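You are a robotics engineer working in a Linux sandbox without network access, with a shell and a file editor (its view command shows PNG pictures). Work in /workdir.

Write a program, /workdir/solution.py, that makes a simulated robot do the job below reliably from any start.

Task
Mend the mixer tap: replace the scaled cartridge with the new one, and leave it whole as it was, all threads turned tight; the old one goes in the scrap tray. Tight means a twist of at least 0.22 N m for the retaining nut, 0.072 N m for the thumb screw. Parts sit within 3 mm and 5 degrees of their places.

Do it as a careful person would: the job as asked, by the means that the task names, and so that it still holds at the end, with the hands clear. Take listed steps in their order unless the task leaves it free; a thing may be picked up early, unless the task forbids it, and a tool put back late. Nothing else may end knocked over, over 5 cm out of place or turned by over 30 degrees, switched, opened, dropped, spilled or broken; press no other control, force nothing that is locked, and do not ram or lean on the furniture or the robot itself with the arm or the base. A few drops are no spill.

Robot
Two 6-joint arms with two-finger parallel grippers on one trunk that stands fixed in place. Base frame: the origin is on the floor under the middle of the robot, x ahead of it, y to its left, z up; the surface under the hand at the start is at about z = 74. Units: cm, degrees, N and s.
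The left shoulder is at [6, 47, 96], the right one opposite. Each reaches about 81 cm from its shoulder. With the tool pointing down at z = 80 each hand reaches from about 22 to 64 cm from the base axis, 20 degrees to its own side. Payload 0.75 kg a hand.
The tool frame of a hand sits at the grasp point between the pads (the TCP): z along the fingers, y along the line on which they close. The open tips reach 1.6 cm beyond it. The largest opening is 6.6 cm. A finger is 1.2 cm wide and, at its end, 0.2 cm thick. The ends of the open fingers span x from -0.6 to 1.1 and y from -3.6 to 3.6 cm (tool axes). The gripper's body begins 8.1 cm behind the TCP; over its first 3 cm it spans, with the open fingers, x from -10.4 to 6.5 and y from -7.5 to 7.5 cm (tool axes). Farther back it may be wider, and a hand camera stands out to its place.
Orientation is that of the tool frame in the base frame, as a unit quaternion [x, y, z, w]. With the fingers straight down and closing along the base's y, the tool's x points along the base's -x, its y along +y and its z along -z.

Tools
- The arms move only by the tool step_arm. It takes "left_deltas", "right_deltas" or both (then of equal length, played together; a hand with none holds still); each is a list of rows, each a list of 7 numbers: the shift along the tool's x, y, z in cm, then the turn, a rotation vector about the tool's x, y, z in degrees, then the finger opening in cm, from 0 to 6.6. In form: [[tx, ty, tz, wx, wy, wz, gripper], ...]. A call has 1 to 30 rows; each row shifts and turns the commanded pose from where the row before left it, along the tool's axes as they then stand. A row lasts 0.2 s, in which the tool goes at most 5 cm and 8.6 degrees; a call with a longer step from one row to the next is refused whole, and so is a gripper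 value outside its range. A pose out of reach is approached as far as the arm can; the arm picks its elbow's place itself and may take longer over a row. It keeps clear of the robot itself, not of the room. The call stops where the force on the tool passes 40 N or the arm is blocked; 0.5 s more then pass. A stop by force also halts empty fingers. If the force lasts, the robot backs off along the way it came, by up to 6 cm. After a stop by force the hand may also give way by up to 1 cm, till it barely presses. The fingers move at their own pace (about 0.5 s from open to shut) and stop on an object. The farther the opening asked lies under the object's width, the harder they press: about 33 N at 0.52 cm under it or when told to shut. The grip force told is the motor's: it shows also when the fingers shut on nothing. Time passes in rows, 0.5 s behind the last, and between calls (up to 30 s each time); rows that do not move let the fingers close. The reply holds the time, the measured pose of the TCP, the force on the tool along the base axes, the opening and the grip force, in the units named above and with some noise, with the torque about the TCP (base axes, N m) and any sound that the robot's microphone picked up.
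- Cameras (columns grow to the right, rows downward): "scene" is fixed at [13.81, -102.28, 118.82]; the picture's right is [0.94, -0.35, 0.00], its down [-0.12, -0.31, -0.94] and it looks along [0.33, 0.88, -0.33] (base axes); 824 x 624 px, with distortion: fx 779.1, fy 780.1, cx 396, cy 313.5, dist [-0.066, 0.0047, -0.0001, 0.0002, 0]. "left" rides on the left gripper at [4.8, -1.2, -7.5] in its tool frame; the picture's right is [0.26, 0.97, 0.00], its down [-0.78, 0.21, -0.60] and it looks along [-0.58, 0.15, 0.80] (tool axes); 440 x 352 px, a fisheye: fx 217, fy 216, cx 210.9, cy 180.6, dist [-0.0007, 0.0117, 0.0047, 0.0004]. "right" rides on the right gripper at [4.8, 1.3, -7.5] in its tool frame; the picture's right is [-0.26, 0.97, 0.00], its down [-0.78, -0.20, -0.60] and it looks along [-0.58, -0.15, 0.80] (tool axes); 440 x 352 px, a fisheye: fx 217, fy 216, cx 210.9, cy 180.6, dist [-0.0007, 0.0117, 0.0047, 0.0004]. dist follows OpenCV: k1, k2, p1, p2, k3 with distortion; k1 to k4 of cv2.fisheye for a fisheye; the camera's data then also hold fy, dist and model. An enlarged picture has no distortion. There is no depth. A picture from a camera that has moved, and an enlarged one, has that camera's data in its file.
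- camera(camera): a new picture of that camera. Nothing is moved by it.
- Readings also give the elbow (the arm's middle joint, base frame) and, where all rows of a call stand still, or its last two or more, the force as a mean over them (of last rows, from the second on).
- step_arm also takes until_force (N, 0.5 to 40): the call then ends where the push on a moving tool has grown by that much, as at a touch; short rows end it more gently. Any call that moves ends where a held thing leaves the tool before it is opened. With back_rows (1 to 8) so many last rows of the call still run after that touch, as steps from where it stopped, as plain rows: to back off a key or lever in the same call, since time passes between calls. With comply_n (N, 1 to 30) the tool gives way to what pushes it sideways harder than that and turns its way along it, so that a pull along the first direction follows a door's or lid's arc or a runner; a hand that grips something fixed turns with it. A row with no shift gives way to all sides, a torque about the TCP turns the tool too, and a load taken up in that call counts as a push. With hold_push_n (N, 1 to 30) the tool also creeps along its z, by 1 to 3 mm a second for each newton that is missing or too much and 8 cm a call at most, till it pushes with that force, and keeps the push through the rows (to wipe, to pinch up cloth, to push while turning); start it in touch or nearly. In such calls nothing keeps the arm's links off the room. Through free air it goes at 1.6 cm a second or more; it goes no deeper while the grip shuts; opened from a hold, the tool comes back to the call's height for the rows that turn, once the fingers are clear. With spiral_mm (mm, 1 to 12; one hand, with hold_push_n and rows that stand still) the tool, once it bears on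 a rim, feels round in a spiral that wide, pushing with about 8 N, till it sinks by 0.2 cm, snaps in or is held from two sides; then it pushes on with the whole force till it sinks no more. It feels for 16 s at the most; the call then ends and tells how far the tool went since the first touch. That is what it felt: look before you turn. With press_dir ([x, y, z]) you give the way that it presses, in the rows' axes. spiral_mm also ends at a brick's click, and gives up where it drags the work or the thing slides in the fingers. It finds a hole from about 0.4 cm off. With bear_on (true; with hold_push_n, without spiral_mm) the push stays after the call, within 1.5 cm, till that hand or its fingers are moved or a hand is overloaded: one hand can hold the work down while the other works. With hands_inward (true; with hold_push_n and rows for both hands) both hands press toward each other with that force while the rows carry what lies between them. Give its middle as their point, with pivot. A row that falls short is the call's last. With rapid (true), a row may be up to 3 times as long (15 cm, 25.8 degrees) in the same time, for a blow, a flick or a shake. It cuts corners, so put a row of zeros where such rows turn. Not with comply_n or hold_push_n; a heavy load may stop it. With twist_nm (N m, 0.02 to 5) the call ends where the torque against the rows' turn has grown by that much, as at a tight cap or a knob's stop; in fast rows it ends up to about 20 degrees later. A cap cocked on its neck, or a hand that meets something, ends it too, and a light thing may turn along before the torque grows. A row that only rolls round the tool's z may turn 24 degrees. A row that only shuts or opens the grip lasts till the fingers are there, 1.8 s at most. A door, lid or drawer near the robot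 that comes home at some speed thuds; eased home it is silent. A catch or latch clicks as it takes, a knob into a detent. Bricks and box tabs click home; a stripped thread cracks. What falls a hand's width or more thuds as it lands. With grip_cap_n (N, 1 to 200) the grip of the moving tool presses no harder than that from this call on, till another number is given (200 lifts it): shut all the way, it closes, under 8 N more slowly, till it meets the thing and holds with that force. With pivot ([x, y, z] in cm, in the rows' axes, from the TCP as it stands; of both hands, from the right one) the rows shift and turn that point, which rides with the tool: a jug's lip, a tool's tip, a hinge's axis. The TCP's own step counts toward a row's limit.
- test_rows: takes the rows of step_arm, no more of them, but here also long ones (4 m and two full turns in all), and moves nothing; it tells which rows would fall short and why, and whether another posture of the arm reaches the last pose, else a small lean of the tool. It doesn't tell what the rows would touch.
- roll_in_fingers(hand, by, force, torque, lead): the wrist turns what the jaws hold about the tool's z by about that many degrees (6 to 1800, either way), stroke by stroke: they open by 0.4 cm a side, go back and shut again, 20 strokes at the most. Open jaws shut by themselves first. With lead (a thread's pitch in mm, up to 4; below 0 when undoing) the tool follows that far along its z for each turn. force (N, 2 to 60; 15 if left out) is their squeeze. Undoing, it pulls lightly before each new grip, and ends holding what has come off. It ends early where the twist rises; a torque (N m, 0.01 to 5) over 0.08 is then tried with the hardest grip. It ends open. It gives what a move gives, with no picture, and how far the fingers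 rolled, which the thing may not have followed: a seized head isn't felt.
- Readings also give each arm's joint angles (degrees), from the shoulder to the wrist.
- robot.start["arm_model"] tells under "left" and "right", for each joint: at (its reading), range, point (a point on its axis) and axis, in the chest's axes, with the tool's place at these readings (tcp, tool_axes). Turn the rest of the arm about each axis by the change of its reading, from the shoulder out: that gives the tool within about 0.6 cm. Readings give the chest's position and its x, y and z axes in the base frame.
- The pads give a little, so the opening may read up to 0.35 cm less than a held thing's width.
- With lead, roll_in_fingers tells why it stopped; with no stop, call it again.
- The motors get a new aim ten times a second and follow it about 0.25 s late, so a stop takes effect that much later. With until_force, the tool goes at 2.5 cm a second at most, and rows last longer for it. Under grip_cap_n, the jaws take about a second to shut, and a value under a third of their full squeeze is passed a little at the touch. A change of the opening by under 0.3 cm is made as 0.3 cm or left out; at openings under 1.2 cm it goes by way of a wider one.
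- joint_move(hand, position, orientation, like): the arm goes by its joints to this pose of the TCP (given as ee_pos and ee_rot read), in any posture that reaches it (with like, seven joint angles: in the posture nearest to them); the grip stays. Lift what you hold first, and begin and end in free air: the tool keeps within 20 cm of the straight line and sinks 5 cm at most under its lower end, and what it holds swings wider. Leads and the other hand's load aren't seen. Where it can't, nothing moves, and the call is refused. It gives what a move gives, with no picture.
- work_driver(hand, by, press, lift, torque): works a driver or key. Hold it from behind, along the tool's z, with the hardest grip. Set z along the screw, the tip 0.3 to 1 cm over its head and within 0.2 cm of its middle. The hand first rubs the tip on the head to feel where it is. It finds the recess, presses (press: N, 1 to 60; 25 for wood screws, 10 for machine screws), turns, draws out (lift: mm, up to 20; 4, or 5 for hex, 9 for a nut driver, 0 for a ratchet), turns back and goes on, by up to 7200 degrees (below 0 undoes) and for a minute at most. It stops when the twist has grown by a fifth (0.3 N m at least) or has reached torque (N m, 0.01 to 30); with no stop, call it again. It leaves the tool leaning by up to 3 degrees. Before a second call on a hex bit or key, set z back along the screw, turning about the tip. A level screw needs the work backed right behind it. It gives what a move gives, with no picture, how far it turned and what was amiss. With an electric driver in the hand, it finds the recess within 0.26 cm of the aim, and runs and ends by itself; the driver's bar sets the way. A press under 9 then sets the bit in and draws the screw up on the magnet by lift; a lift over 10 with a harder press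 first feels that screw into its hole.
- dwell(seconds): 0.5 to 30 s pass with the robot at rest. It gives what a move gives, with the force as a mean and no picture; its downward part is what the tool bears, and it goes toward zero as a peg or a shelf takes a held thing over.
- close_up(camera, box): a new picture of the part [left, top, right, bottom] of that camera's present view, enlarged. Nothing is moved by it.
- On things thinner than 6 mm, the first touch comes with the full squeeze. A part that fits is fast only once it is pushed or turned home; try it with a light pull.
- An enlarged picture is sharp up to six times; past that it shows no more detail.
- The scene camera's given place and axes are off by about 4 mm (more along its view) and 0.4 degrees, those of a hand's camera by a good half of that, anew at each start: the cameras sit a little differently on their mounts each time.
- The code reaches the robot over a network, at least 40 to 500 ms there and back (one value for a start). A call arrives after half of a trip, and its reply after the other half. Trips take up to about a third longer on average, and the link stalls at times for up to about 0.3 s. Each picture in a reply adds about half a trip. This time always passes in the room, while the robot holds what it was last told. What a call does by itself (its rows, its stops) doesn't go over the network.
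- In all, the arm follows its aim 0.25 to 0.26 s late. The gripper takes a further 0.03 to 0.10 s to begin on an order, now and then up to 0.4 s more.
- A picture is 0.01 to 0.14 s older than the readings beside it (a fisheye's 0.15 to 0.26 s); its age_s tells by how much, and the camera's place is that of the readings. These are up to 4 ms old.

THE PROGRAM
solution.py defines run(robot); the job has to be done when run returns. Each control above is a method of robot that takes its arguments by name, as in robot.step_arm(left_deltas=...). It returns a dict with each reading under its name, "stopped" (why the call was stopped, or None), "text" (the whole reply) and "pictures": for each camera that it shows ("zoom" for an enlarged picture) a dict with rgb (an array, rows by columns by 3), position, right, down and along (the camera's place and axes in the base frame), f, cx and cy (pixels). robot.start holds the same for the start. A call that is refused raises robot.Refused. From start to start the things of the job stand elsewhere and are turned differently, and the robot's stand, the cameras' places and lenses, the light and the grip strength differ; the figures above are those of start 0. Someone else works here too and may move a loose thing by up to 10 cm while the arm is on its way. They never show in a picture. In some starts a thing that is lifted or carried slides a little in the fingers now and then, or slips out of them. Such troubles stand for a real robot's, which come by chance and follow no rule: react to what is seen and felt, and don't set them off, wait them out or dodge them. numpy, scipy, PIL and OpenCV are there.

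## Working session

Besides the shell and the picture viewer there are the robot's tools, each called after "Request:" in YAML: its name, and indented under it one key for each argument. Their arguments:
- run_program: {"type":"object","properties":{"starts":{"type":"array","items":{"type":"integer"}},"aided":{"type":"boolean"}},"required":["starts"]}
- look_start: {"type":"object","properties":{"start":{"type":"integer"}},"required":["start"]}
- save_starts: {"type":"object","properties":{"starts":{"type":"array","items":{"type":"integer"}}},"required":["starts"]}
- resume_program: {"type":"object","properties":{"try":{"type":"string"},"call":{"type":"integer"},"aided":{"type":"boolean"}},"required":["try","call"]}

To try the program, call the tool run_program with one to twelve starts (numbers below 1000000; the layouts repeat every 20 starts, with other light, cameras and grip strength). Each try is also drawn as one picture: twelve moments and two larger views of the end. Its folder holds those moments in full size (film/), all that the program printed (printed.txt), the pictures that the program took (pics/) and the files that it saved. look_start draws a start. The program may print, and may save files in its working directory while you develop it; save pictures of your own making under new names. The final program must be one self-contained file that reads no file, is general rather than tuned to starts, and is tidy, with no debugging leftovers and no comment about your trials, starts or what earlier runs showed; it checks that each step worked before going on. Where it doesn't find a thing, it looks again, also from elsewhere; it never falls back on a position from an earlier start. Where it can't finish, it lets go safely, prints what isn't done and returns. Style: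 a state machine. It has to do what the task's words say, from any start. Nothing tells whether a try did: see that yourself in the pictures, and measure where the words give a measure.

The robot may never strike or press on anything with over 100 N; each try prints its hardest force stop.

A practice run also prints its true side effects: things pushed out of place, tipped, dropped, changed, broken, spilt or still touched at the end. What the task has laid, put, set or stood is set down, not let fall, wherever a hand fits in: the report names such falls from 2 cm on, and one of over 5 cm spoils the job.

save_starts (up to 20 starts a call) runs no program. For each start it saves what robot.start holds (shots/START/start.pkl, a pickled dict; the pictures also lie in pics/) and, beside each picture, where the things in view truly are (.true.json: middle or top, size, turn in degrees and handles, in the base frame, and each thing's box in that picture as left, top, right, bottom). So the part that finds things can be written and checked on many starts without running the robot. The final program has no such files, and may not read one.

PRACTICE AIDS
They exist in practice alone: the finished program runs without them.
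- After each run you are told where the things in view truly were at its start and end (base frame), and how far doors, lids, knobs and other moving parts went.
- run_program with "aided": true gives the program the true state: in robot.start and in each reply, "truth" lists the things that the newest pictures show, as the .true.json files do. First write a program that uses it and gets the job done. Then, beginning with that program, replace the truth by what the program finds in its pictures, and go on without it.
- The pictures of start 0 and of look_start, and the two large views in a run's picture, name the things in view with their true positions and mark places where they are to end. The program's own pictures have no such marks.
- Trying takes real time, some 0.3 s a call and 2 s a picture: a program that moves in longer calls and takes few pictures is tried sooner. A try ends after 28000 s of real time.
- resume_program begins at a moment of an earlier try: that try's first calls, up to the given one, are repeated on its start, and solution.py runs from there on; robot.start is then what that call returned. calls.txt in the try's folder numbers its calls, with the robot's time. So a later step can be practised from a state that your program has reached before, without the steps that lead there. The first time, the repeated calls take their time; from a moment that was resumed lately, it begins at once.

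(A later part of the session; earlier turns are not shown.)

```bash
cd /workdir/dev; cat src/30_shapes.py src/40_vision.py
```

```text
# ---------------------------------------------------------------- shapes

ANY = (0.0, 0.0, 0.0)
COOL = (-1.0, 0.0, 1.0)
RED = (1.0, -1.0, 0.0)
BRASS = (0.5, 0.5, -1.0)
BROWN = (1.5, -2.3, 0.5)
DARK = (-0.33, -0.33, -0.33)


def prism(outline, bottom, top):
    return [(x, y, z) for x, y in outline for z in (bottom, top)]


def oblong(half_x, half_y, y=0.0):
    return [(-half_x, y - half_y), (half_x, y - half_y), (half_x, y + half_y), (-half_x, y + half_y)]


def ring(radius, count=24):
    angles = np.arange(count) * 2 * np.pi / count
    return radius * np.c_[np.cos(angles), np.sin(angles)]


class Shape:
    """The edges that a thing shows and the convex solids that it hides others with, in its own frame.

    An edge point is a row of place, direction, outward side and tint: the mix of log colours in which the
    inside is stronger than the outside, or ANY for an edge of unknown look. The thing looks the same after a
    turn by `period` degrees (0: after any turn), and is told from what it stands on by its marked edges.
    A `rough` shape is so many times less exact than the others.
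    """
    rest = np.eye(4)    # where the frame of the upright thing lies in this one

    def __init__(self, period=0, rough=1.0):
        self.period, self.rough = period, rough
        self.rows, self.marks, self.walls, self.solids, self.corners = [], [], [], [], np.zeros((0, 3))

    def solid(self, points):
        self.solids.append(np.unique(ConvexHull(points).equations.round(6), axis=0))
        self.corners = np.vstack([self.corners, points])
        return self

    def mark(self, tint, last=1):
        """Marks the edges that were added last; those of unknown look are sought with that tint."""
        self.marks += [np.c_[rows[:, :9], np.where(rows[:, 9:].any(axis=1)[:, None], rows[:, 9:], tint)]
                       for rows in self.rows[-last:]]
        return self

    def line(self, a, b, outward, tint=ANY, step=0.2):
        self.rows.append(self.segment(a, b, outward, tint, step))
        return self

    @staticmethod
    def segment(a, b, outward, tint, step):
        a, b = np.array(a, float), np.array(b, float)
        count = max(2, int(norm(b - a) / step))
        along = (np.arange(count)[:, None] + 1) / (count + 1)
        return np.c_[a + (b - a) * along, np.tile(np.r_[(b - a) / norm(b - a), outward, tint], (count, 1))]

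    def loop(self, outline, z, tint=ANY, step=0.2, corner=0.0):
        for a, b in zip(np.array(outline), np.roll(outline, -1, axis=0)):
            x, y = along = (b - a) / norm(b - a)
            self.line((*(a + corner * along), z), (*(b - corner * along), z), (y, -x, 0), tint, step)
        return self

    def circle(self, radius, z, tint=ANY, centre=(0, 0), face=0):
        unit = ring(1.0, int(np.clip(radius * 30, 16, 60)))
        zero = np.zeros(len(unit))
        self.rows.append(np.c_[centre + radius * unit, zero + z, -unit[:, 1], unit[:, 0], zero, unit, zero + face,
                               np.tile(tint, (len(unit), 1))])
        return self

    def round(self, bottom, top, radius, top_radius=None, tint=None):
        """A cylinder or cone about the z axis; with a tint, its outline counts as an edge."""
        top_radius = top_radius or radius
        if tint is not None:
            self.walls.append((bottom, top, radius, top_radius, tint))
        return self.solid([(*p, bottom) for p in ring(radius)] + [(*p, top) for p in ring(top_radius)])

    def edges(self, eye):
        rows = list(self.rows)
        for bottom, top, radius, top_radius, tint in self.walls:
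            reach = radius + (top_radius - radius) * (eye[2] - bottom) / (top - bottom)
            if abs(reach) < norm(eye[:2]):
                for side in (-1, 1):
                    angle = np.arctan2(eye[1], eye[0]) + side * np.arccos(reach / norm(eye[:2]))
                    out = np.array([np.cos(angle), np.sin(angle)])
                    rows.append(self.segment((*out * radius, bottom), (*out * top_radius, top), (*out, 0), tint, 0.15))
        return np.vstack(rows)

    def distance(self, points):
        return min((points @ planes[:, :3].T + planes[:, 3]).max(axis=1).min() for planes in self.solids)

    def hides(self, points, eye, margin):
        hidden = np.zeros(len(points), bool)
        for planes in self.solids:
            height = points @ planes[:, :3].T + planes[:, 3] - margin
            rate = (eye - points) @ planes[:, :3].T + 1e-12
            crossing = -height / rate
            enter = np.where(rate < 0, crossing, 0).max(axis=1)
            hidden |= np.maximum(enter, 0) < np.minimum(np.where(rate > 0, crossing, 1).min(axis=1), 1)
        return hidden


class Tipped(Shape):
    """A shape that has fallen over toward +y by `tilt` degrees, with the point `middle` cm up its axis over the origin."""

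    def __init__(self, whole, tilt, middle, tint):
        super().__init__(360 if tilt % 180 else whole.period, 2)
        rest = turn(x=-tilt) @ shift(z=-middle)
        self.whole, self.rest = whole, shift(z=-apply(rest, whole.corners)[:, 2].min()) @ rest
        self.corners, self.solids = apply(self.rest, whole.corners), [planes @ invert(self.rest) for planes in whole.solids]
        above = np.array([0, 0, 1e3])
        rows = self.edges(above)
        self.rows = [rows[self.on_outline(rows, above)]]
        self.mark(tint)

    def on_outline(self, rows, eye):
        return ~self.hides(2 * (rows[:, :3] + 0.05 * rows[:, 6:9]) - eye, eye, 0)

    def edges(self, eye):
        """The edges of the whole shape; tinted ones only where they stand against the ground."""
        rows, axes = self.whole.edges(apply(invert(self.rest), eye)), self.rest[:3, :3].T
        rows = np.c_[apply(self.rest, rows[:, :3]), rows[:, 3:6] @ axes, rows[:, 6:9] @ axes, rows[:, 9:]]
        return rows[self.on_outline(rows, eye) | ~rows[:, 9:].any(axis=1)]


def finger_shape(width):
    shape = Shape()
    for side in (-1, 1):
        def at(x, y, z):
            return x, side * (width / 2 + y), z
        shape.solid([at(x, y, z) for z, xs, ys in ((1.6, (-0.15, 0.87), (0, 0.25)), (-1.5, (-1.25, 1.45), (0.25, 1.55)),
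                                                   (-6, (-2.8, 2.3), (0.6, 3.5))) for x in xs for y in ys])
        shape.line(at(0.863, 0.274, 1.4), at(1.447, 1.545, -1.5), (1, side, 0), DARK)
        if width > 3.7:
            shape.line(at(0.05, 0, 1.6), at(0.7, 0, 1.6), (0, -side, 0.3), DARK, 0.1)
            shape.line(at(-0.268, 0.025, 1.3), at(-1.238, 0.293, -1.5), (-0.3, -side, 0), DARK)
    return shape


def hand_points(width):
    """Points on the fingers, the camera, the gripper's body and the wrist."""
    fingers = finger_shape(width).corners
    between = (fingers.reshape(2, 3, 4, 3)[:, 1:] + fingers.reshape(2, 3, 4, 3)[:, :-1]).reshape(-1, 3) / 2
    body = [(x, y, -8.1 - 1.5 * (x < -6)) for x in np.linspace(-10.4, 6.5, 7) for y in np.linspace(-7.5, 7.5, 6)]
    camera = prism([(x, y) for x in (3.5, 6.5) for y in (-3, 0, 3)], -8, -6.6)
    return np.vstack([fingers, between, body, camera, prism(ring(4.5, 8), -14, -18), prism(ring(4.5, 8), -21, -24)])


def tray_shape(half_x, half_y, height, period, tint, mark):
    shape = Shape(period, 10).loop(oblong(half_x, half_y), height - 0.2, tint, 0.5, 1.8).mark(mark, 4)
    for side in (-1, 1):
        shape.solid(prism([(side * x, y) for x in (half_x - 0.4, half_x - 0.1) for y in (-half_y, half_y)], 0, height - 0.2))
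        shape.solid(prism([(x, side * y) for y in (half_y - 0.4, half_y - 0.1) for x in (-half_x, half_x)], 0, height - 0.2))
    return shape


def tap_shape(rough):
    shape = Shape(180, rough).loop(oblong(8.0, 7.5), 0.37, COOL, 0.3).mark(COOL, 4).solid(prism(oblong(7.9, 7.4), 0, 0.3))
    shape.solid(prism(oblong(4.7, 3.7), 0.4, 4.2)).round(4, 12.3, 2.52)
    return shape.solid(prism(oblong(1.7, 5.8, -5.8), 6, 10.5)) if rough == 1 else shape


def lever_shape():
    shape = Shape(360).round(0, 2.2, 2.05, 1.97).solid([(x, y, z + rise) for x in (-1.1, 1.1) for z in (1.4, 1.95)
                                                        for y, rise in ((-1.5, 0), (-8.7, 0.75))])
    for side in (-1, 1):
        shape.line((side * 1.15, -2.4, 2), (side * 1.04, -6.5, 2.4), (side, 0, 0))
    shape.circle(1.96, 2.2).mark(COOL, 3)
    return shape.circle(0.28, 2.27).circle(0.225, 2.15, COOL, (0.5, -3.07)).circle(0.225, 2.15, RED, (-0.5, -3.07))


def cartridge_shape(tint, mark):
    shape = Shape(180).round(0, 3.35, 1.74, tint=tint).circle(1.74, 3.35).circle(1.74, 0.05, tint).mark(mark, 2)
    shape.round(3.35, 4.72, 1.195, tint=ANY).circle(1.195, 3.5).circle(1.195, 4.72).mark(np.negative(mark))
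    shape.loop(oblong(0.27, 0.27), 6.55, DARK, 0.1).mark(DARK, 4)
    shape.solid(prism(oblong(0.5, 0.5), 4.7, 6.55)).loop(oblong(0.5, 0.5), 6.6, ANY, 0.1).loop(oblong(0.5, 0.5), 4.72, ANY, 0.1)
    for side in (-1, 1):
        shape.solid(prism([(side * x, y) for x in (1.65, 2.0) for y in (-0.38, 0.38)], 2.7, 3.45))
        shape.line((side * 2.0, -0.38, 3.45), (side * 2.0, 0.38, 3.45), (side, 0, 0), ANY, 0.05).mark(mark)
        shape.line((side * 1.65, -0.38, 3.45), (side * 1.65, 0.38, 3.45), (-side, 0, 0), ANY, 0.08)
        for y in (-0.38, 0.38):
            shape.line((side * 1.7, y, 3.45), (side * 2.0, y, 3.45), (0, np.sign(y), 0), ANY, 0.05)
    return shape


def whole_lever():
    shape = Shape(360).round(0, 2.2, 2.05, tint=ANY).circle(2.08, 0, face=-1).circle(2.0, 2.15, face=1).circle(0.74, 0, face=-1)
    shape.solid([(x, y, z + rise) for z in (1.5, 1.95) for y, rise, half in ((-1.5, 0, 1.05), (-8.7, 0.85, 0.9))
                 for x in (-half, half)])
    for side in (-1, 1):
        shape.line((side * 1.12, -2.4, 1.66), (side * 0.95, -8.2, 2.48), (side, 0, 0))
    return shape.line((-0.5, -8.74, 2.5), (0.5, -8.74, 2.5), (0, -1, 0), step=0.1)


def whole_cartridge(tint):
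    shape = Shape().round(0, 3.35, 1.74, tint=tint).round(3.35, 4.72, 1.195, tint=ANY).round(4.72, 6.6, 0.6)
    return shape.circle(1.74, 0, tint, face=-1).circle(1.74, 3.35, face=1).circle(1.195, 4.72, face=1)


def whole_screw():
    shape = Shape().round(0, 0.82, 0.79, tint=BRASS).round(-0.98, 0, 0.2, tint=BRASS)
    return shape.circle(0.79, 0, BRASS, face=-1).circle(0.79, 0.82, BRASS, face=1).circle(0.2, -0.98, face=-1)


TABLE_Z = 74.0
FLOOR = 0.4

SHAPES = {
    "plate": tap_shape(10),
    "tap": tap_shape(1),
    "neck": Shape().round(0, 0.9, 2.0).circle(2.63, 0).circle(2.025, 0.9, BRASS),
    "tray": tray_shape(12.6, 12.6, 1.6, 90, ANY, BROWN),
    "holder": Shape().round(0, 1.3, 1.2, tint=COOL).circle(1.2, 1.3, COOL).circle(1.2, 0, COOL).circle(0.24, 1.2, DARK),
    "scrap": tray_shape(7.5, 6, 3, 180, RED, RED),
    "cover": Shape().round(0, 1.28, 1.195, 1.165, ANY).circle(1.165, 1.28).mark(COOL).circle(1.195, 0),
    "screw": Shape().round(0, 0.77, 0.79, tint=BRASS).circle(0.79, 0.77).mark(BRASS).circle(0.69, 0.9),
    "lever": lever_shape(),
    "dome": (Shape().round(0, 1.65, 2.64).round(1.65, 2.52, 2.64, 2.13)
             .circle(2.64, 1.65).circle(2.13, 2.52).mark(COOL).circle(1.32, 2.7)),
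    "nut": Shape().round(0, 1.6, 2.33).circle(2.33, 1.6).mark(BRASS).circle(1.27, 1.6).mark(DARK),
    "old": cartridge_shape(ANY, BRASS),
    "new": cartridge_shape(COOL, COOL),
    "old on its side": Tipped(whole_cartridge(BRASS), 90, 4.5, ANY),
    "new on its side": Tipped(whole_cartridge(COOL), 90, 4.5, ANY),
    "lever on end": Tipped(whole_lever(), 90, 1.1, COOL),
    "lever on its back": Tipped(whole_lever(), 177, 1.1, COOL),
    "screw on its tip": Tipped(whole_screw(), 0, 0.5, BRASS),
    "screw aslant": Tipped(whole_screw(), 58, 0.5, BRASS),
    "screw on its side": Tipped(whole_screw(), 90, 0.5, BRASS),
    "screw on its head": Tipped(whole_screw(), 180, 0.5, BRASS),
}

# ---------------------------------------------------------------- pictures

class View:
    """One picture, and the lens that it was taken through."""

    def __init__(self, picture):
        self.rgb = picture["rgb"]
        self.light = self.rgb.astype(np.float32) + 12
        self.size = np.array(self.rgb.shape[1::-1])
        self.focus = np.array([picture["f"], picture.get("fy", picture["f"])])
        self.centre = np.array([picture["cx"], picture["cy"]])
        self.fisheye = picture.get("model") == "fisheye"
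        self.dist = np.array(picture.get("dist", np.zeros(5)), float)
        axes = np.array([picture["right"], picture["down"], picture["along"]]).T
        self.pose = frame(Rotation.from_matrix(axes).as_matrix(), picture["position"])

    def project(self, points):
        k = self.dist
        if self.fisheye:
            radius = np.linalg.norm(points[..., :2], axis=-1, keepdims=True) + 1e-9
            angle = np.arctan2(radius, points[..., 2:])
            flat = points[..., :2] / radius * angle * np.polyval([*k[::-1], 1], np.minimum(angle, 1.4) ** 2)
        else:
            flat = points[..., :2] / np.maximum(points[..., 2:], 1e-2)
            flat = flat * np.polyval([k[1], k[0], 1], np.minimum(np.sum(flat ** 2, axis=-1, keepdims=True), 1))
        return flat * self.focus + self.centre

    def inside(self, pixels, border=3):
        return np.all((pixels > border) & (pixels < self.size - 1 - border), axis=-1)

    def sample(self, pixels, image):
        return cv2.remap(image, pixels.astype(np.float32), None, cv2.INTER_LINEAR, borderMode=cv2.BORDER_REPLICATE)

    def slopes(self, blur):
        """The picture, blurred by about so many pixels, and its slopes to the right and downward."""
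        smooth = cv2.GaussianBlur(self.light, (0, 0), blur)
        return smooth, *(cv2.Sobel(smooth, -1, x, 1 - x, ksize=1, scale=blur / 2) for x in (1, 0))

    def edginess(self, pixels, normal, tint, blur, close=False):
        """How much each of a row of pixels per edge point looks like that edge.

        Slopes count against the brightness at each pixel, or for a `close` row against its mean, which is exacter.
        """
        level, by_x, by_y = (self.sample(pixels, image) for image in self.slopes(blur))
        level = level.mean(axis=1, keepdims=True) if close else level
        nx, ny = normal.T[:, :, None, None].astype(np.float32)
        across, along = (by_x * nx + by_y * ny) / level, (by_y * nx - by_x * ny) / level
        tinted = -np.einsum("npc,nc->np", across, tint) - np.abs(np.einsum("npc,nc->np", along, tint))
        plain = np.subtract(*(np.sqrt(np.einsum("npc,npc->np", slope, slope)) for slope in (across, along))) / 1.7
        return np.where(tint.any(axis=1)[:, None], tinted, plain)

    def candidates(self, shape, ground, reach, headings, blockers):
        """The likeliest poses of a shape within `reach` of the origin of the frame `ground`, standing on its xy plane."""
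        marks = np.vstack(shape.marks)
        marks = marks[::max(1, len(marks) // 40)]
        size = np.linalg.norm(marks[:, :2], axis=1).max()
        step = float(np.clip(size / 10, 0.15, 0.8))
        shades = np.log(self.slopes(1.0)[0])
        for other, pose in blockers:
            shades[self.covered(other, pose, ground @ shift(z=0.6))] = np.nan
        shades[[0, -1]] = shades[:, [0, -1]] = np.nan
        rim = int(size / step) + 3
        ticks = step * np.arange(-int(reach / step) - rim, int(reach / step) + rim + 1)
        grid = np.stack(np.meshgrid(ticks, ticks, 0.0, indexing="ij"), axis=-1)[:, :, 0]

        @cache
        def slopes(level):
            plan = self.sample(self.project(apply(ground @ shift(z=level), grid)), shades)
            return [np.roll(plan, -1, axis) - np.roll(plan, 1, axis) for axis in (0, 1)]

        @cache
        def response(level, facing, *tint):
            """How much each place looks like an edge at that height whose outside is `facing` that way."""
            (by_x, by_y), (cos, sin) = slopes(level), np.float32(turn(z=facing)[:2, 0])
            across, along = by_x * cos + by_y * sin, by_y * cos - by_x * sin
            plain = np.subtract(*(np.linalg.norm(slope, axis=-1) for slope in (across, along))) / 0.12
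            return cv2.patchNaNs(np.tanh(across @ np.float32(tint) / -0.2 if any(tint) else plain), 0)
        spots = grid[rim:-rim, rim:-rim, :2]
        scores = np.zeros((len(headings), *spots.shape[:2]), np.float32)
        facings = np.degrees(np.arctan2(marks[:, 7], marks[:, 6]))
        for score, angle in zip(scores, headings):
            cells = np.round(apply(turn(z=angle), marks[:, :3])[:, :2] / step).astype(int) + rim
            for mark, facing, (i, j) in zip(marks, facings + angle, cells):
                plan = response(round(mark[2] * 2) / 2, round(facing / 15) % 24 * 15, *mark[9:])
                score += plan[i:i + len(spots), j:j + len(spots)] / len(marks)
        scores[:, np.linalg.norm(spots, axis=-1) > reach] = 0
        poses = []
        for _ in range(8):
            angle, *spot = best = np.unravel_index(scores.argmax(), scores.shape)
            if scores[best] > 0.2:
                poses.append(shift(*spots[tuple(spot)]) @ turn(z=headings[angle]))
            scores[:, np.linalg.norm(spots - spots[tuple(spot)], axis=-1) < 6 * step] = 0
        return poses

    def covered(self, shape, pose, ground):
        """In which pixels a shape hides the xy plane of `ground`."""
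        small = np.stack(np.meshgrid(*(np.arange(0, size, 4.0) for size in self.size)), axis=-1)
        flat = ((small - self.centre) / self.focus).reshape(-1, 2)
        angle = np.linalg.norm(flat, axis=1, keepdims=True) + 1e-9
        rays = np.c_[flat / angle * np.sin(angle), np.cos(angle)] if self.fisheye else np.c_[flat, np.ones(len(flat))]
        points = rays * (ground[:3, 3] @ ground[:3, 2]) / np.minimum(rays @ ground[:3, 2:3], -0.1)
        mask = shape.hides(apply(invert(pose), points), invert(pose)[:3, 3], 0.2).reshape(small.shape[:2])
        return cv2.resize(mask.astype(np.uint8), tuple(self.size), interpolation=cv2.INTER_NEAREST) > 0

    def box_for(self, points):
        """The part of this fisheye's view whose enlargement just holds the points."""
        flat = np.clip(points[:, :2] / np.maximum(points[:, 2:], 1e-2), -1.1, 1.1)
        middle, half = (flat.max(axis=0) + flat.min(axis=0)) / 2, np.ptp(flat, axis=0).max() / 2
        want = np.r_[middle - half, middle + half]
        aim = want.copy()
        for _ in range(12):
            sides = self.project(np.array([[aim[0], middle[1], 1], [middle[0], aim[1], 1],
                                           [aim[2], middle[1], 1], [middle[0], aim[3], 1]]))
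            box = np.clip(sides[range(4), [0, 1, 0, 1]], 0, np.tile(self.size, 2))
            corners = (box[[[0, 1], [2, 1], [2, 3], [0, 3]]] - self.centre) / self.focus
            got = cv2.fisheye.undistortPoints(corners[:, None], np.eye(3), self.dist)[:, 0]
            aim = np.clip(aim + 0.6 * (want - np.r_[got.min(axis=0), got.max(axis=0)]), -1.2, 1.2)
        return [int(value) for value in np.round(box)]


class Fit:
    """Lays a shape's edges onto those in a picture, starting from a pose in the camera's frame and its covariance."""
    CONTRAST = 0.03
    BIAS = np.array([0.015, 0.015, 0.03, 0.3, 0.3, 0.1])

    def __init__(self, view, shape, pose, covariance, blockers):
        self.view, self.shape, self.pose, self.blockers = view, shape, pose, blockers
        ray = np.r_[0.004 * invert(pose)[:3, 3], 0, 0, 0]
        self.bias = (np.diag(self.BIAS ** 2) + np.outer(ray, ray)) * shape.rough ** 2
        self.prior = covariance + self.bias
        self.twist = np.zeros(6)
        self.share, self.count, self.surprise = 0.0, 0, 0.0
        if self.search():
            for reach in (4.0, 2.5, 2.0):
                self.refine(reach)

    def trace(self):
        """The visible edge points at the present twist: pixel, outward normal, tint and motion per twist."""
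        pose = self.pose @ from_twist(self.twist)
        eye = invert(pose)[:3, 3]
        rows = self.shape.edges(eye)
        seen = apply(pose, rows[:, :3])
        shown = ~self.shape.hides(rows[:, :3], eye, -0.03) & (seen[:, 2] > 1) & self.view.inside(self.view.project(seen))
        for shape, other in self.blockers:
            shown &= ~shape.hides(apply(invert(other), seen), invert(other)[:3, 3], 0.06)
        rows = rows[shown]

        def pixels(points, twist=np.zeros(6)):
            return self.view.project(apply(pose @ from_twist(twist), points))
        at = pixels(rows[:, :3])
        along = pixels(rows[:, :3] + 0.01 * rows[:, 3:6]) - at
        normal = along[:, ::-1] * [1, -1] / (np.linalg.norm(along, axis=1, keepdims=True) + 1e-12)
        normal *= np.sign(np.sum(normal * (pixels(rows[:, :3] + 0.01 * rows[:, 6:9]) - at), axis=1, keepdims=True))
        motion = np.stack([(pixels(rows[:, :3], 0.01 * unit) - at) / 0.01 for unit in np.eye(6)], axis=-1)
        return at, normal, rows[:, 9:], motion

    def search(self):
        """Narrows a cloud of twists down on the best-looking ones, from blurred edges to sharp ones."""
        random = np.random.default_rng(0)
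        cloud, stiffness = 2.0 * self.prior, np.linalg.inv(self.prior)
        for _ in range(8):
            at, normal, tint, motion = (part[::1 + len(part) // 120] for part in self.trace())
            if len(at) < 12:
                return False
            across = np.einsum("ni,nij->nj", normal, motion)
            scatter = np.sqrt(np.mean(np.sum(across @ cloud * across, axis=1)))
            if scatter < 1.0:
                break
            steps = random.multivariate_normal(np.zeros(6), cloud, 800)
            look = self.view.edginess(at[:, None] + steps @ motion.transpose(0, 2, 1), normal, tint, max(1.0, scatter / 4))
            twists = self.twist + steps
            score = 100 * np.tanh(look / (2 * self.CONTRAST)).mean(axis=0) - np.sum(twists @ stiffness * twists, axis=1) / 2
            best = twists[np.argsort(score)[-30:]]
            self.twist, cloud = best.mean(axis=0), 1.5 * np.cov(best.T) + 0.05 * cloud
        return True

    def refine(self, reach):
        at, normal, tint, motion = self.trace()
        if len(at) < 12:
            self.share, self.count = 0.0, 0
            return
        steps = np.arange(-reach - 0.5, reach + 0.6, 0.5)
        look = self.view.edginess(at[:, None] + normal[:, None] * steps[:, None], normal, tint, 1.0, close=True)
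        before, here, after = look[:, :-2], look[:, 1:-1], look[:, 2:]
        peaks = np.where((here >= before) & (here >= after), here * (1 - 0.6 * (steps[1:-1] / reach) ** 2), -1)
        pick = np.arange(len(at)), peaks.argmax(axis=1)
        found = (peaks[pick] > 0) & (here[pick] > self.CONTRAST / 2)
        bend = np.minimum(before[pick] - 2 * here[pick] + after[pick], -1e-9)
        across = np.einsum("ni,nij->nj", normal, motion)
        offset = steps[1:-1][pick[1]] + 0.25 * np.clip((before[pick] - after[pick]) / bend, -2, 2) + across @ self.twist
        for _ in range(4):
            miss = offset - across @ self.twist
            weight = found * np.tanh(here[pick] / self.CONTRAST) / (1 + (miss / (reach / 3)) ** 2) * min(1.0, 100 / len(at))
            information, pull = across.T * weight @ across, across.T @ (weight * offset)
            self.twist = np.linalg.solve(information + np.linalg.inv(self.prior), pull)
        soften = np.linalg.inv(np.eye(6) + information @ self.bias)
        self.information, self.pull = soften @ information, soften @ pull
        self.good = found & (np.abs(miss) < max(1.2, 0.025 * self.view.focus[0] / self.pose[2, 3]))
        self.share, self.count = self.good.mean(), len(at)
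        self.surprise = np.sqrt(self.twist @ np.linalg.solve(self.prior, self.twist))

    def evidence(self, covariance):
        """The log likelihood of this fit, if the pose that it started from was as unsure as `covariance`."""
        mixed = np.eye(6) + self.information @ covariance
        return (self.pull @ covariance @ np.linalg.solve(mixed, self.pull) - np.linalg.slogdet(mixed)[1]) / 2
```

```bash
cd /workdir/dev; cat src/50_arm.py src/60_sight.py
```

```text
# ---------------------------------------------------------------- the arms

class Arm:
    """One arm with its fingers and camera. Poses are true ones, as far as the belief knows them."""
    PLAY = np.array([0.09, 0.6, 0.24, 0.15, 0.12, 0.15])
    STIFFNESS = np.array([75, 463, 396, 17, 65, 18])    # of each joint, in N cm per degree
    OPEN = 6.6
    SWING = 162.0
    STEP = 0.2

    def __init__(self, robot, belief, side):
        self.robot, self.belief, self.side = robot, belief, side
        self.chain = Chain(robot.start, side)
        self.lens = View(robot.start["pictures"][side])
        self.mount = invert(self.read_pose(robot.start)) @ self.lens.pose
        belief.add_arm(side, self.chain, self.mount)
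        self.eye = side + " eye"
        self.opening = self.OPEN
        self.lead = np.zeros(6)
        self.heard = ""
        self.take(robot.start)

    def read_pose(self, reply):
        return frame(Rotation.from_quat(reply[self.side + "_ee_rot"]).as_matrix(), reply[self.side + "_ee_pos"])

    def take(self, reply):
        reading = self.read_pose(reply)
        self.joints = np.array(reply[self.side + "_joint angles"])[Chain.JOINTS]
        at, jacobian = self.chain.forward(self.joints)
        self.joints += np.linalg.solve(jacobian.T @ jacobian + 1e-3 * np.eye(6), jacobian.T @ to_twist(invert(at) @ reading))
        self.belief.read(self.side, reading, self.joints)
        self.width, self.squeeze = reply[self.side + "_width"], reply[self.side + "_grasp_force"]
        self.force, self.torque = np.array(reply[self.side + "_force"]), np.array(reply[self.side + "_ft_torque"])
        self.stopped = reply["stopped"]
        self.heard += "".join(line for line in reply["text"].splitlines() if line.startswith("heard"))

    @property
    def pose(self):
        return self.belief.pose(self.side)

    def in_model(self, pose):
        """A true pose of the tool, as the arm's model has it."""
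        base = self.belief.local[self.side + " base"] @ shift(*-self.chain.shoulder)
        rest = invert(self.chain.forward(self.joints)[0]) @ self.belief.readings[self.side][0] @ self.belief.local[self.side]
        return invert(base) @ pose @ invert(rest)

    def solve(self, pose, near):
        """The joint readings at which the tool truly has this pose."""
        offsets = self.belief.offsets[self.side + " joints"]
        return self.chain.inverse(self.in_model(pose), near + offsets) - offsets

    def lack(self, pose):
        """By how much the arm is too short for a pose."""
        return norm(apply(self.in_model(pose), self.chain.wrist) - self.chain.shoulder) - self.chain.reach

    def feasible(self, pose, tip=0.0):
        """The pose, leaning outward about the point `tip` cm ahead of the TCP as far as the arm's reach asks."""
        pivot, bearing = apply(pose, [0, 0, tip]), np.radians(self.bearing(pose))
        for _ in range(6):
            lean = np.degrees(max(0.0, self.lack(pose)) / (norm(self.chain.wrist) + tip))
            pose = shift(*pivot) @ turn(lean * np.sin(bearing), -lean * np.cos(bearing)) @ shift(*-pivot) @ pose
        return pose

    def send(self, rows, **options):
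        rows = [[float(value) for value in row] + [float(self.opening)] for row in rows]
        self.take(self.robot.step_arm(**{self.side + "_deltas": rows}, **options))

    def drive(self, path, rest=0, **options):
        """Goes through joint readings, a row each; every joint's aim leads by the play that its friction leaves."""
        before, lead, aims = self.joints, self.lead, [self.joints + self.lead]
        for last, joints in zip([before] + path, path):
            lead = np.clip(lead + (joints - last) * self.PLAY / 0.06, -self.PLAY, self.PLAY)
            aims.append(joints + lead)
        aimed = [self.chain.forward(aim)[0] for aim in aims + aims[-1:] * rest]
        rows = [to_twist(invert(a) @ b) for a, b in zip(aimed, aimed[1:])]
        for first in range(0, len(rows), 30):
            self.send(rows[first:first + 30], **options)
            if self.stopped:
                self.lead = np.zeros(6)
                return
        moved = (self.joints - before) * np.sign(lead) > 0.06
        self.lead = np.where(moved, lead, np.clip(aims[-1] - self.joints, -0.7 * self.PLAY, 0.7 * self.PLAY))

    def follow(self, poses, **options):
        path = [self.joints]
        for pose in poses:
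            last = path[-1]
            joints = self.solve(self.feasible(pose), last)
            step = to_twist(invert(self.chain.forward(last)[0]) @ self.chain.forward(joints)[0])
            count = int(max(norm(step[:3]) / 3.8, norm(step[3:]) / 7.2)) + 1
            path += [last + (joints - last) * (row + 1) / count for row in range(count)]
        self.drive(path[1:], **options)

    def bearing(self, pose):
        return np.degrees(np.arctan2(*(pose[:3, 3] - self.chain.shoulder)[1::-1]))

    def wrist_turn(self, pose):
        """How far the hand is turned, seen from above, from where its last joint is centred."""
        return wrap(heading(pose @ DOWN) - self.bearing(pose))

    def line(self, target, start=None, pace=3.0):
        """Poses along the straight way to a target, at most `pace` cm apart, that keep the last joint in its range."""
        start = self.pose if start is None else start
        spin = self.wrist_turn(target) - self.wrist_turn(start) + self.bearing(target) - self.bearing(start)
        lean, way = to_twist(invert(turn(z=spin) @ start) @ target)[3:], target[:3, 3] - start[:3, 3]
        count = int(np.ceil(max(norm(way) / pace, (abs(spin) + norm(lean)) / min(6.5, 8 * pace), 1e-3)))
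        return [frame((turn(z=spin * part) @ start @ turn(*lean * part))[:3, :3], start[:3, 3] + way * part)
                for part in np.arange(1, count + 1) / count]

    def go(self, target, pace=3.0, **options):
        self.follow(self.line(target, pace=pace), **options)

    def miss(self, target, tip=0.0):
        """How far the point `tip` cm ahead of the TCP is off its place, along the base axes, and the tool off its axes."""
        pose = self.pose
        return np.r_[apply(pose, [0, 0, tip]) - apply(target, [0, 0, tip]), to_twist(invert(target) @ pose)[3:]]

    def nudge(self, target, tip=0.0, spin=0.0):
        """A short move by the three big joints alone: the wrist's joints slip by too much at a time."""
        jacobian = self.pose[:3, :3] @ (carry(shift(z=tip)) @ self.chain.forward(self.joints)[1])[:3, :3]
        step = np.linalg.solve(jacobian.T @ jacobian + 2e-4 * np.eye(3), -jacobian.T @ self.miss(target, tip)[:3])
        self.drive([self.joints + np.r_[step, 0, 0, spin] * part for part in (0.5, 1)])

    def settle(self, target, tip=0.0, within=0.07):
        """Brings the point `tip` cm ahead of the TCP to its place, asking less as it goes on, and tells whether it did."""
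        target, lag = self.feasible(target, tip), np.zeros(2)
        for attempt in range(20):
            miss, ease = self.miss(target, tip), min(1 + attempt / 8, 2.2)
            if norm(miss[3:]) > ease * (0.6 + 4 * within):
                self.go(target, pace=0.5)
            elif norm(miss[:2]) > ease * within or abs(miss[2]) > ease * max(within, 0.14):
                self.nudge(target, tip)
            else:
                return True
            lag = 0.8 * lag + self.miss(target, tip)[:2]
            if self.stopped or self.force[2] > 13 or norm(lag) > 1.1:
                break
        return False

    def creep(self, rise, force, over=None, tip=0.0, spin=0.0):
        """Goes up (or down) in short steps until something holds against it with that force, and then eases off.

        With `over`, a pose, it keeps above that; with `spin`, it turns by so much a step while it is held back.
        It tells whether it got all the way.
        """
        sign, goal = np.sign(rise), self.pose[2, 3] + rise
        free, lag = 2.0, 0.0
        for _ in range(int(abs(rise) / self.STEP) + 12):
            before = self.pose
            if sign * (goal - before[2, 3]) < 0.05:
                return True
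            length = min(self.STEP, abs(goal - before[2, 3]) + 0.04)
            base = before if over is None or lag > 0.15 else shift(z=before[2, 3] - over[2, 3]) @ over
            self.nudge(shift(z=sign * length) @ base, tip, spin * (lag > 0.3 and abs(self.joints[5] + spin) < self.SWING))
            gain, against = sign * (self.pose[2, 3] - before[2, 3]), -sign * self.force[2]
            lag = max(0.0, lag + length - gain)
            if gain > 0.6 * length and against < 6:
                free, lag = max(against, 1.0), 0.0
            elif self.stopped or against > free + force:
                break
        if not self.stopped:
            self.send([np.r_[self.pose[2, :3] * -sign * min(lag, 0.5 + force / 12), 0, 0, 0]])
        return sign * (goal - self.pose[2, 3]) < 0.05

    def press(self, force):
        """Bears straight down on what the fingers touch with that force, by the give of each joint, and eases off."""
        pose, jacobian = self.chain.forward(self.joints)
        give = np.degrees(jacobian[:3].T @ pose[2, :3]) * -force / self.STIFFNESS
        self.drive([self.joints + give * part for part in (0.2, 0.4, 0.6, 0.75, 0.9, 1, 1, 1, 1, 0.6, 0.3, 0)])

    def roll(self, angle, step=24.0, **options):
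        """Turns the last joint alone."""
        count = int(np.ceil(abs(angle) / step))
        for first in range(0, count, 30):
            self.send([[0, 0, 0, 0, 0, angle / count]] * min(30, count - first), **options)
            if self.stopped:
                return

    def grip(self, opening, **options):
        self.opening = opening
        self.send([np.zeros(6)], **options)

    def picture(self, points=None):
        """The camera's whole view, or the enlarged part of it that holds the points (given in the camera's frame)."""
        if points is None:
            view = View(self.robot.camera(camera=self.side)["pictures"][self.side])
        else:
            view = View(self.robot.close_up(camera=self.side, box=self.lens.box_for(points))["pictures"]["zoom"])
        self.belief.read(self.side, view.pose @ invert(self.mount), self.joints)
        return view



# ---------------------------------------------------------------- seeing things

class Standpoint(NamedTuple):
    """Stands in for an arm as it was when it took a picture."""
    side: str
    eye: str
    width: float


class Sight:
    """Finds things in the hands' pictures, and keeps the belief in step with what these show."""
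    STANDING = np.array([1, 1, 0.02, 0.05, 0.05, 1])
    TOTTER = np.array([0, 0, 0.4, 6, 6, 0])
    SLIDE = np.array([0.15, 0.05, 0.45, 1.5, 5.0, 3.0])
    PAD = shift(z=1.2)

    def __init__(self, belief):
        self.belief = belief
        self.things = set()

    def enter(self, name, parent, pose, sigma):
        self.belief.put(name, parent, pose, sigma)
        self.things.add(name)

    def clearance(self, points, *ignored):
        """How far the points are from everything that is not carried."""
        return min((SHAPES[name].distance(apply(invert(self.belief.pose(name)), points)) for name in self.things
                    if name not in ignored and self.belief.parent[name] not in self.belief.chains), default=np.inf)

    def blockers(self, arm, name=None):
        shapes = {other: SHAPES[other] for other in self.things} | {arm.side: finger_shape(arm.width)}
        return [(shape, self.belief.pose(other, arm.eye)) for other, shape in shapes.items() if other != name]

    def in_fingers(self, name, sigma):
        """The covariance of a held thing that may have moved by `sigma`, along the tool's axes and about the pads."""
        change = carry(invert(self.PAD) @ self.belief.local[name])
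        return change @ np.diag(np.square(sigma)) @ change.T

    def doubt(self, name):
        """How a thing may have moved unseen."""
        parent = self.belief.parent[name]
        if parent in self.belief.chains:
            return self.in_fingers(name, self.SLIDE)
        return np.diag(np.square([0.3, 0.3, 0, 0, 0, 3] if parent is None else np.zeros(6)))

    def fit(self, arm, view, name, least=0.55):
        """Looks for a thing in a picture near where it is believed to be, and tells how well it was seen, from 0 to 1."""
        shape, doubt = (finger_shape(arm.width), np.zeros((6, 6))) if name == arm.side else (SHAPES[name], self.doubt(name))
        pose, spread, blockers = self.belief.pose(name, arm.eye), self.belief.spread(name, arm.eye), self.blockers(arm, name)
        fit = Fit(view, shape, pose, spread, blockers)
        if doubt.any() and (fit.share < 0.9 or fit.surprise > 2.5):
            wide = Fit(view, shape, pose, spread + doubt, blockers)
            fit = wide if wide.share > fit.share + (0.03 if fit.surprise < 4 else -0.03) else fit
        if fit.share < least or fit.count < 20 or fit.surprise > 6:
            return 0.0
        if fit.evidence(spread + doubt) > fit.evidence(spread) + 2:
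            self.belief.loosen(name, doubt)
        self.belief.update(name, arm.eye, fit.information, fit.pull)
        return fit.share - fit.surprise ** 2 / 200

    def enlarge(self, arm, *names, room=0.6):
        """Takes a picture that just holds the named things."""
        points = []
        for name in names:
            pose = self.belief.pose(name, arm.eye)
            shape = finger_shape(arm.width) if name == arm.side else SHAPES[name]
            edges = apply(pose, shape.edges(invert(pose)[:3, 3])[:, :3])
            margin = room + 2 * np.sqrt(np.diag(self.belief.spread(name, arm.eye))[:3].max())
            margin = max(margin, 3.0 - np.ptp(edges[:, 0]) / 2)
            points += [edges + (margin, margin, 0), edges - (margin, margin, 0)]
        return arm.picture(np.vstack(points))

    def around(self, arm, point, radius):
        """Takes a picture of what stands on the ground round a point."""
        return arm.picture(apply(invert(self.belief.pose(arm.eye)), point + prism(ring(radius, 8), 0, 3)))

    def look(self, arm, *names, also=()):
        """Measures the named things in a new picture, and tells whether it showed the first of them."""
        view = self.enlarge(arm, *names)
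        return [self.fit(arm, view, name) for name in (*names, *also)][0] > 0

    def candidates(self, arm, view, name, ground, reach):
        """Likely poses of a thing that stands on the xy plane of `ground`, within `reach` of its origin."""
        shape, in_eye = SHAPES[name], invert(self.belief.pose(arm.eye)) @ ground
        headings = np.arange(0, shape.period or 1, 10) - shape.period / 2
        poses = [ground @ pose for pose in view.candidates(shape, in_eye, reach, headings, self.blockers(arm, name))]
        return [pose for pose in poses if name not in PARTS or self.clearance(apply(pose, [[0, 0, 0.8]]), name) > 0.3][:4]

    def sighted(self, arm, name, pose, sigma, totter=0):
        """Enters a standing thing that was made out to `sigma` (cm) against the camera, wherever that truly is."""
        self.enter(name, None, pose, self.STANDING * [10, 10, 1, 1, 1, 20] + totter)
        self.belief.know(name, arm.eye, self.belief.pose(name, arm.eye), [sigma, sigma, np.inf, np.inf, np.inf, 5])

    def best(self, trials, least):
        """Makes each trial on the belief as it is, and keeps what came of the best one, if that is good enough."""
        before = outcome = self.belief.snapshot(), set(self.things)
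        for trial in trials:
            score = trial()
            if score > least:
                least, outcome = score, (self.belief.snapshot(), set(self.things))
            self.belief.restore(before[0])
            self.things = set(before[1])
        self.belief.restore(outcome[0])
        self.things = outcome[1]
        return outcome is not before

    def orient(self, arm, name):
        """Tries a standing thing at every heading in a new picture, and keeps the one that fits best."""
        def trial(angle):
            self.belief.local[name] = self.belief.local[name] @ turn(z=angle)
            self.belief.loosen(name, [0.05, 0.05, 0, 0, 0, 6])
            return self.fit(arm, view, name)
        view = self.enlarge(arm, name)
        return self.best([partial(trial, angle) for angle in range(0, SHAPES[name].period, 15)], 0.55)

    def search(self, arm, view, ground, reach, name):
        """Finds a standing thing anew."""
        def trial(pose):
            self.sighted(arm, name, pose, 0.6)
            return self.fit(arm, view, name, 0.5)
        return self.best([partial(trial, pose) for pose in self.candidates(arm, view, name, ground, reach)], 0.5)

    def search_part(self, looks, ground, reach, part):
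        """Finds a part in the way of resting that fits best in all the looks, each a standpoint and its picture."""
        def trial(name, pose):
            self.sighted(looks[0][0], name, pose, 0.6, self.TOTTER)
            scores = [self.fit(*look, name, 0.5) for look in looks]
            gap = apply(self.belief.pose(name), SHAPES[name].corners)[:, 2].min() - ground[2, 3]
            return all(scores) * np.mean(scores) - 0.2 * gap ** 2
        return self.best([partial(trial, name, pose) for name in rests(part) if name != "screw"
                          for pose in self.candidates(*looks[0], name, ground, reach)], 0.5)

    def remember(self, arm):
        """Keeps an arm's standpoint in the belief, so that its picture can be used after it has moved on."""
        for name, source in (("past", arm.side), ("past eye", arm.eye)):
            self.belief.put(name, source, np.eye(4), np.zeros(6))
            self.belief.attach(name, None, np.zeros(6))
        return Standpoint("past", "past eye", arm.width)
```

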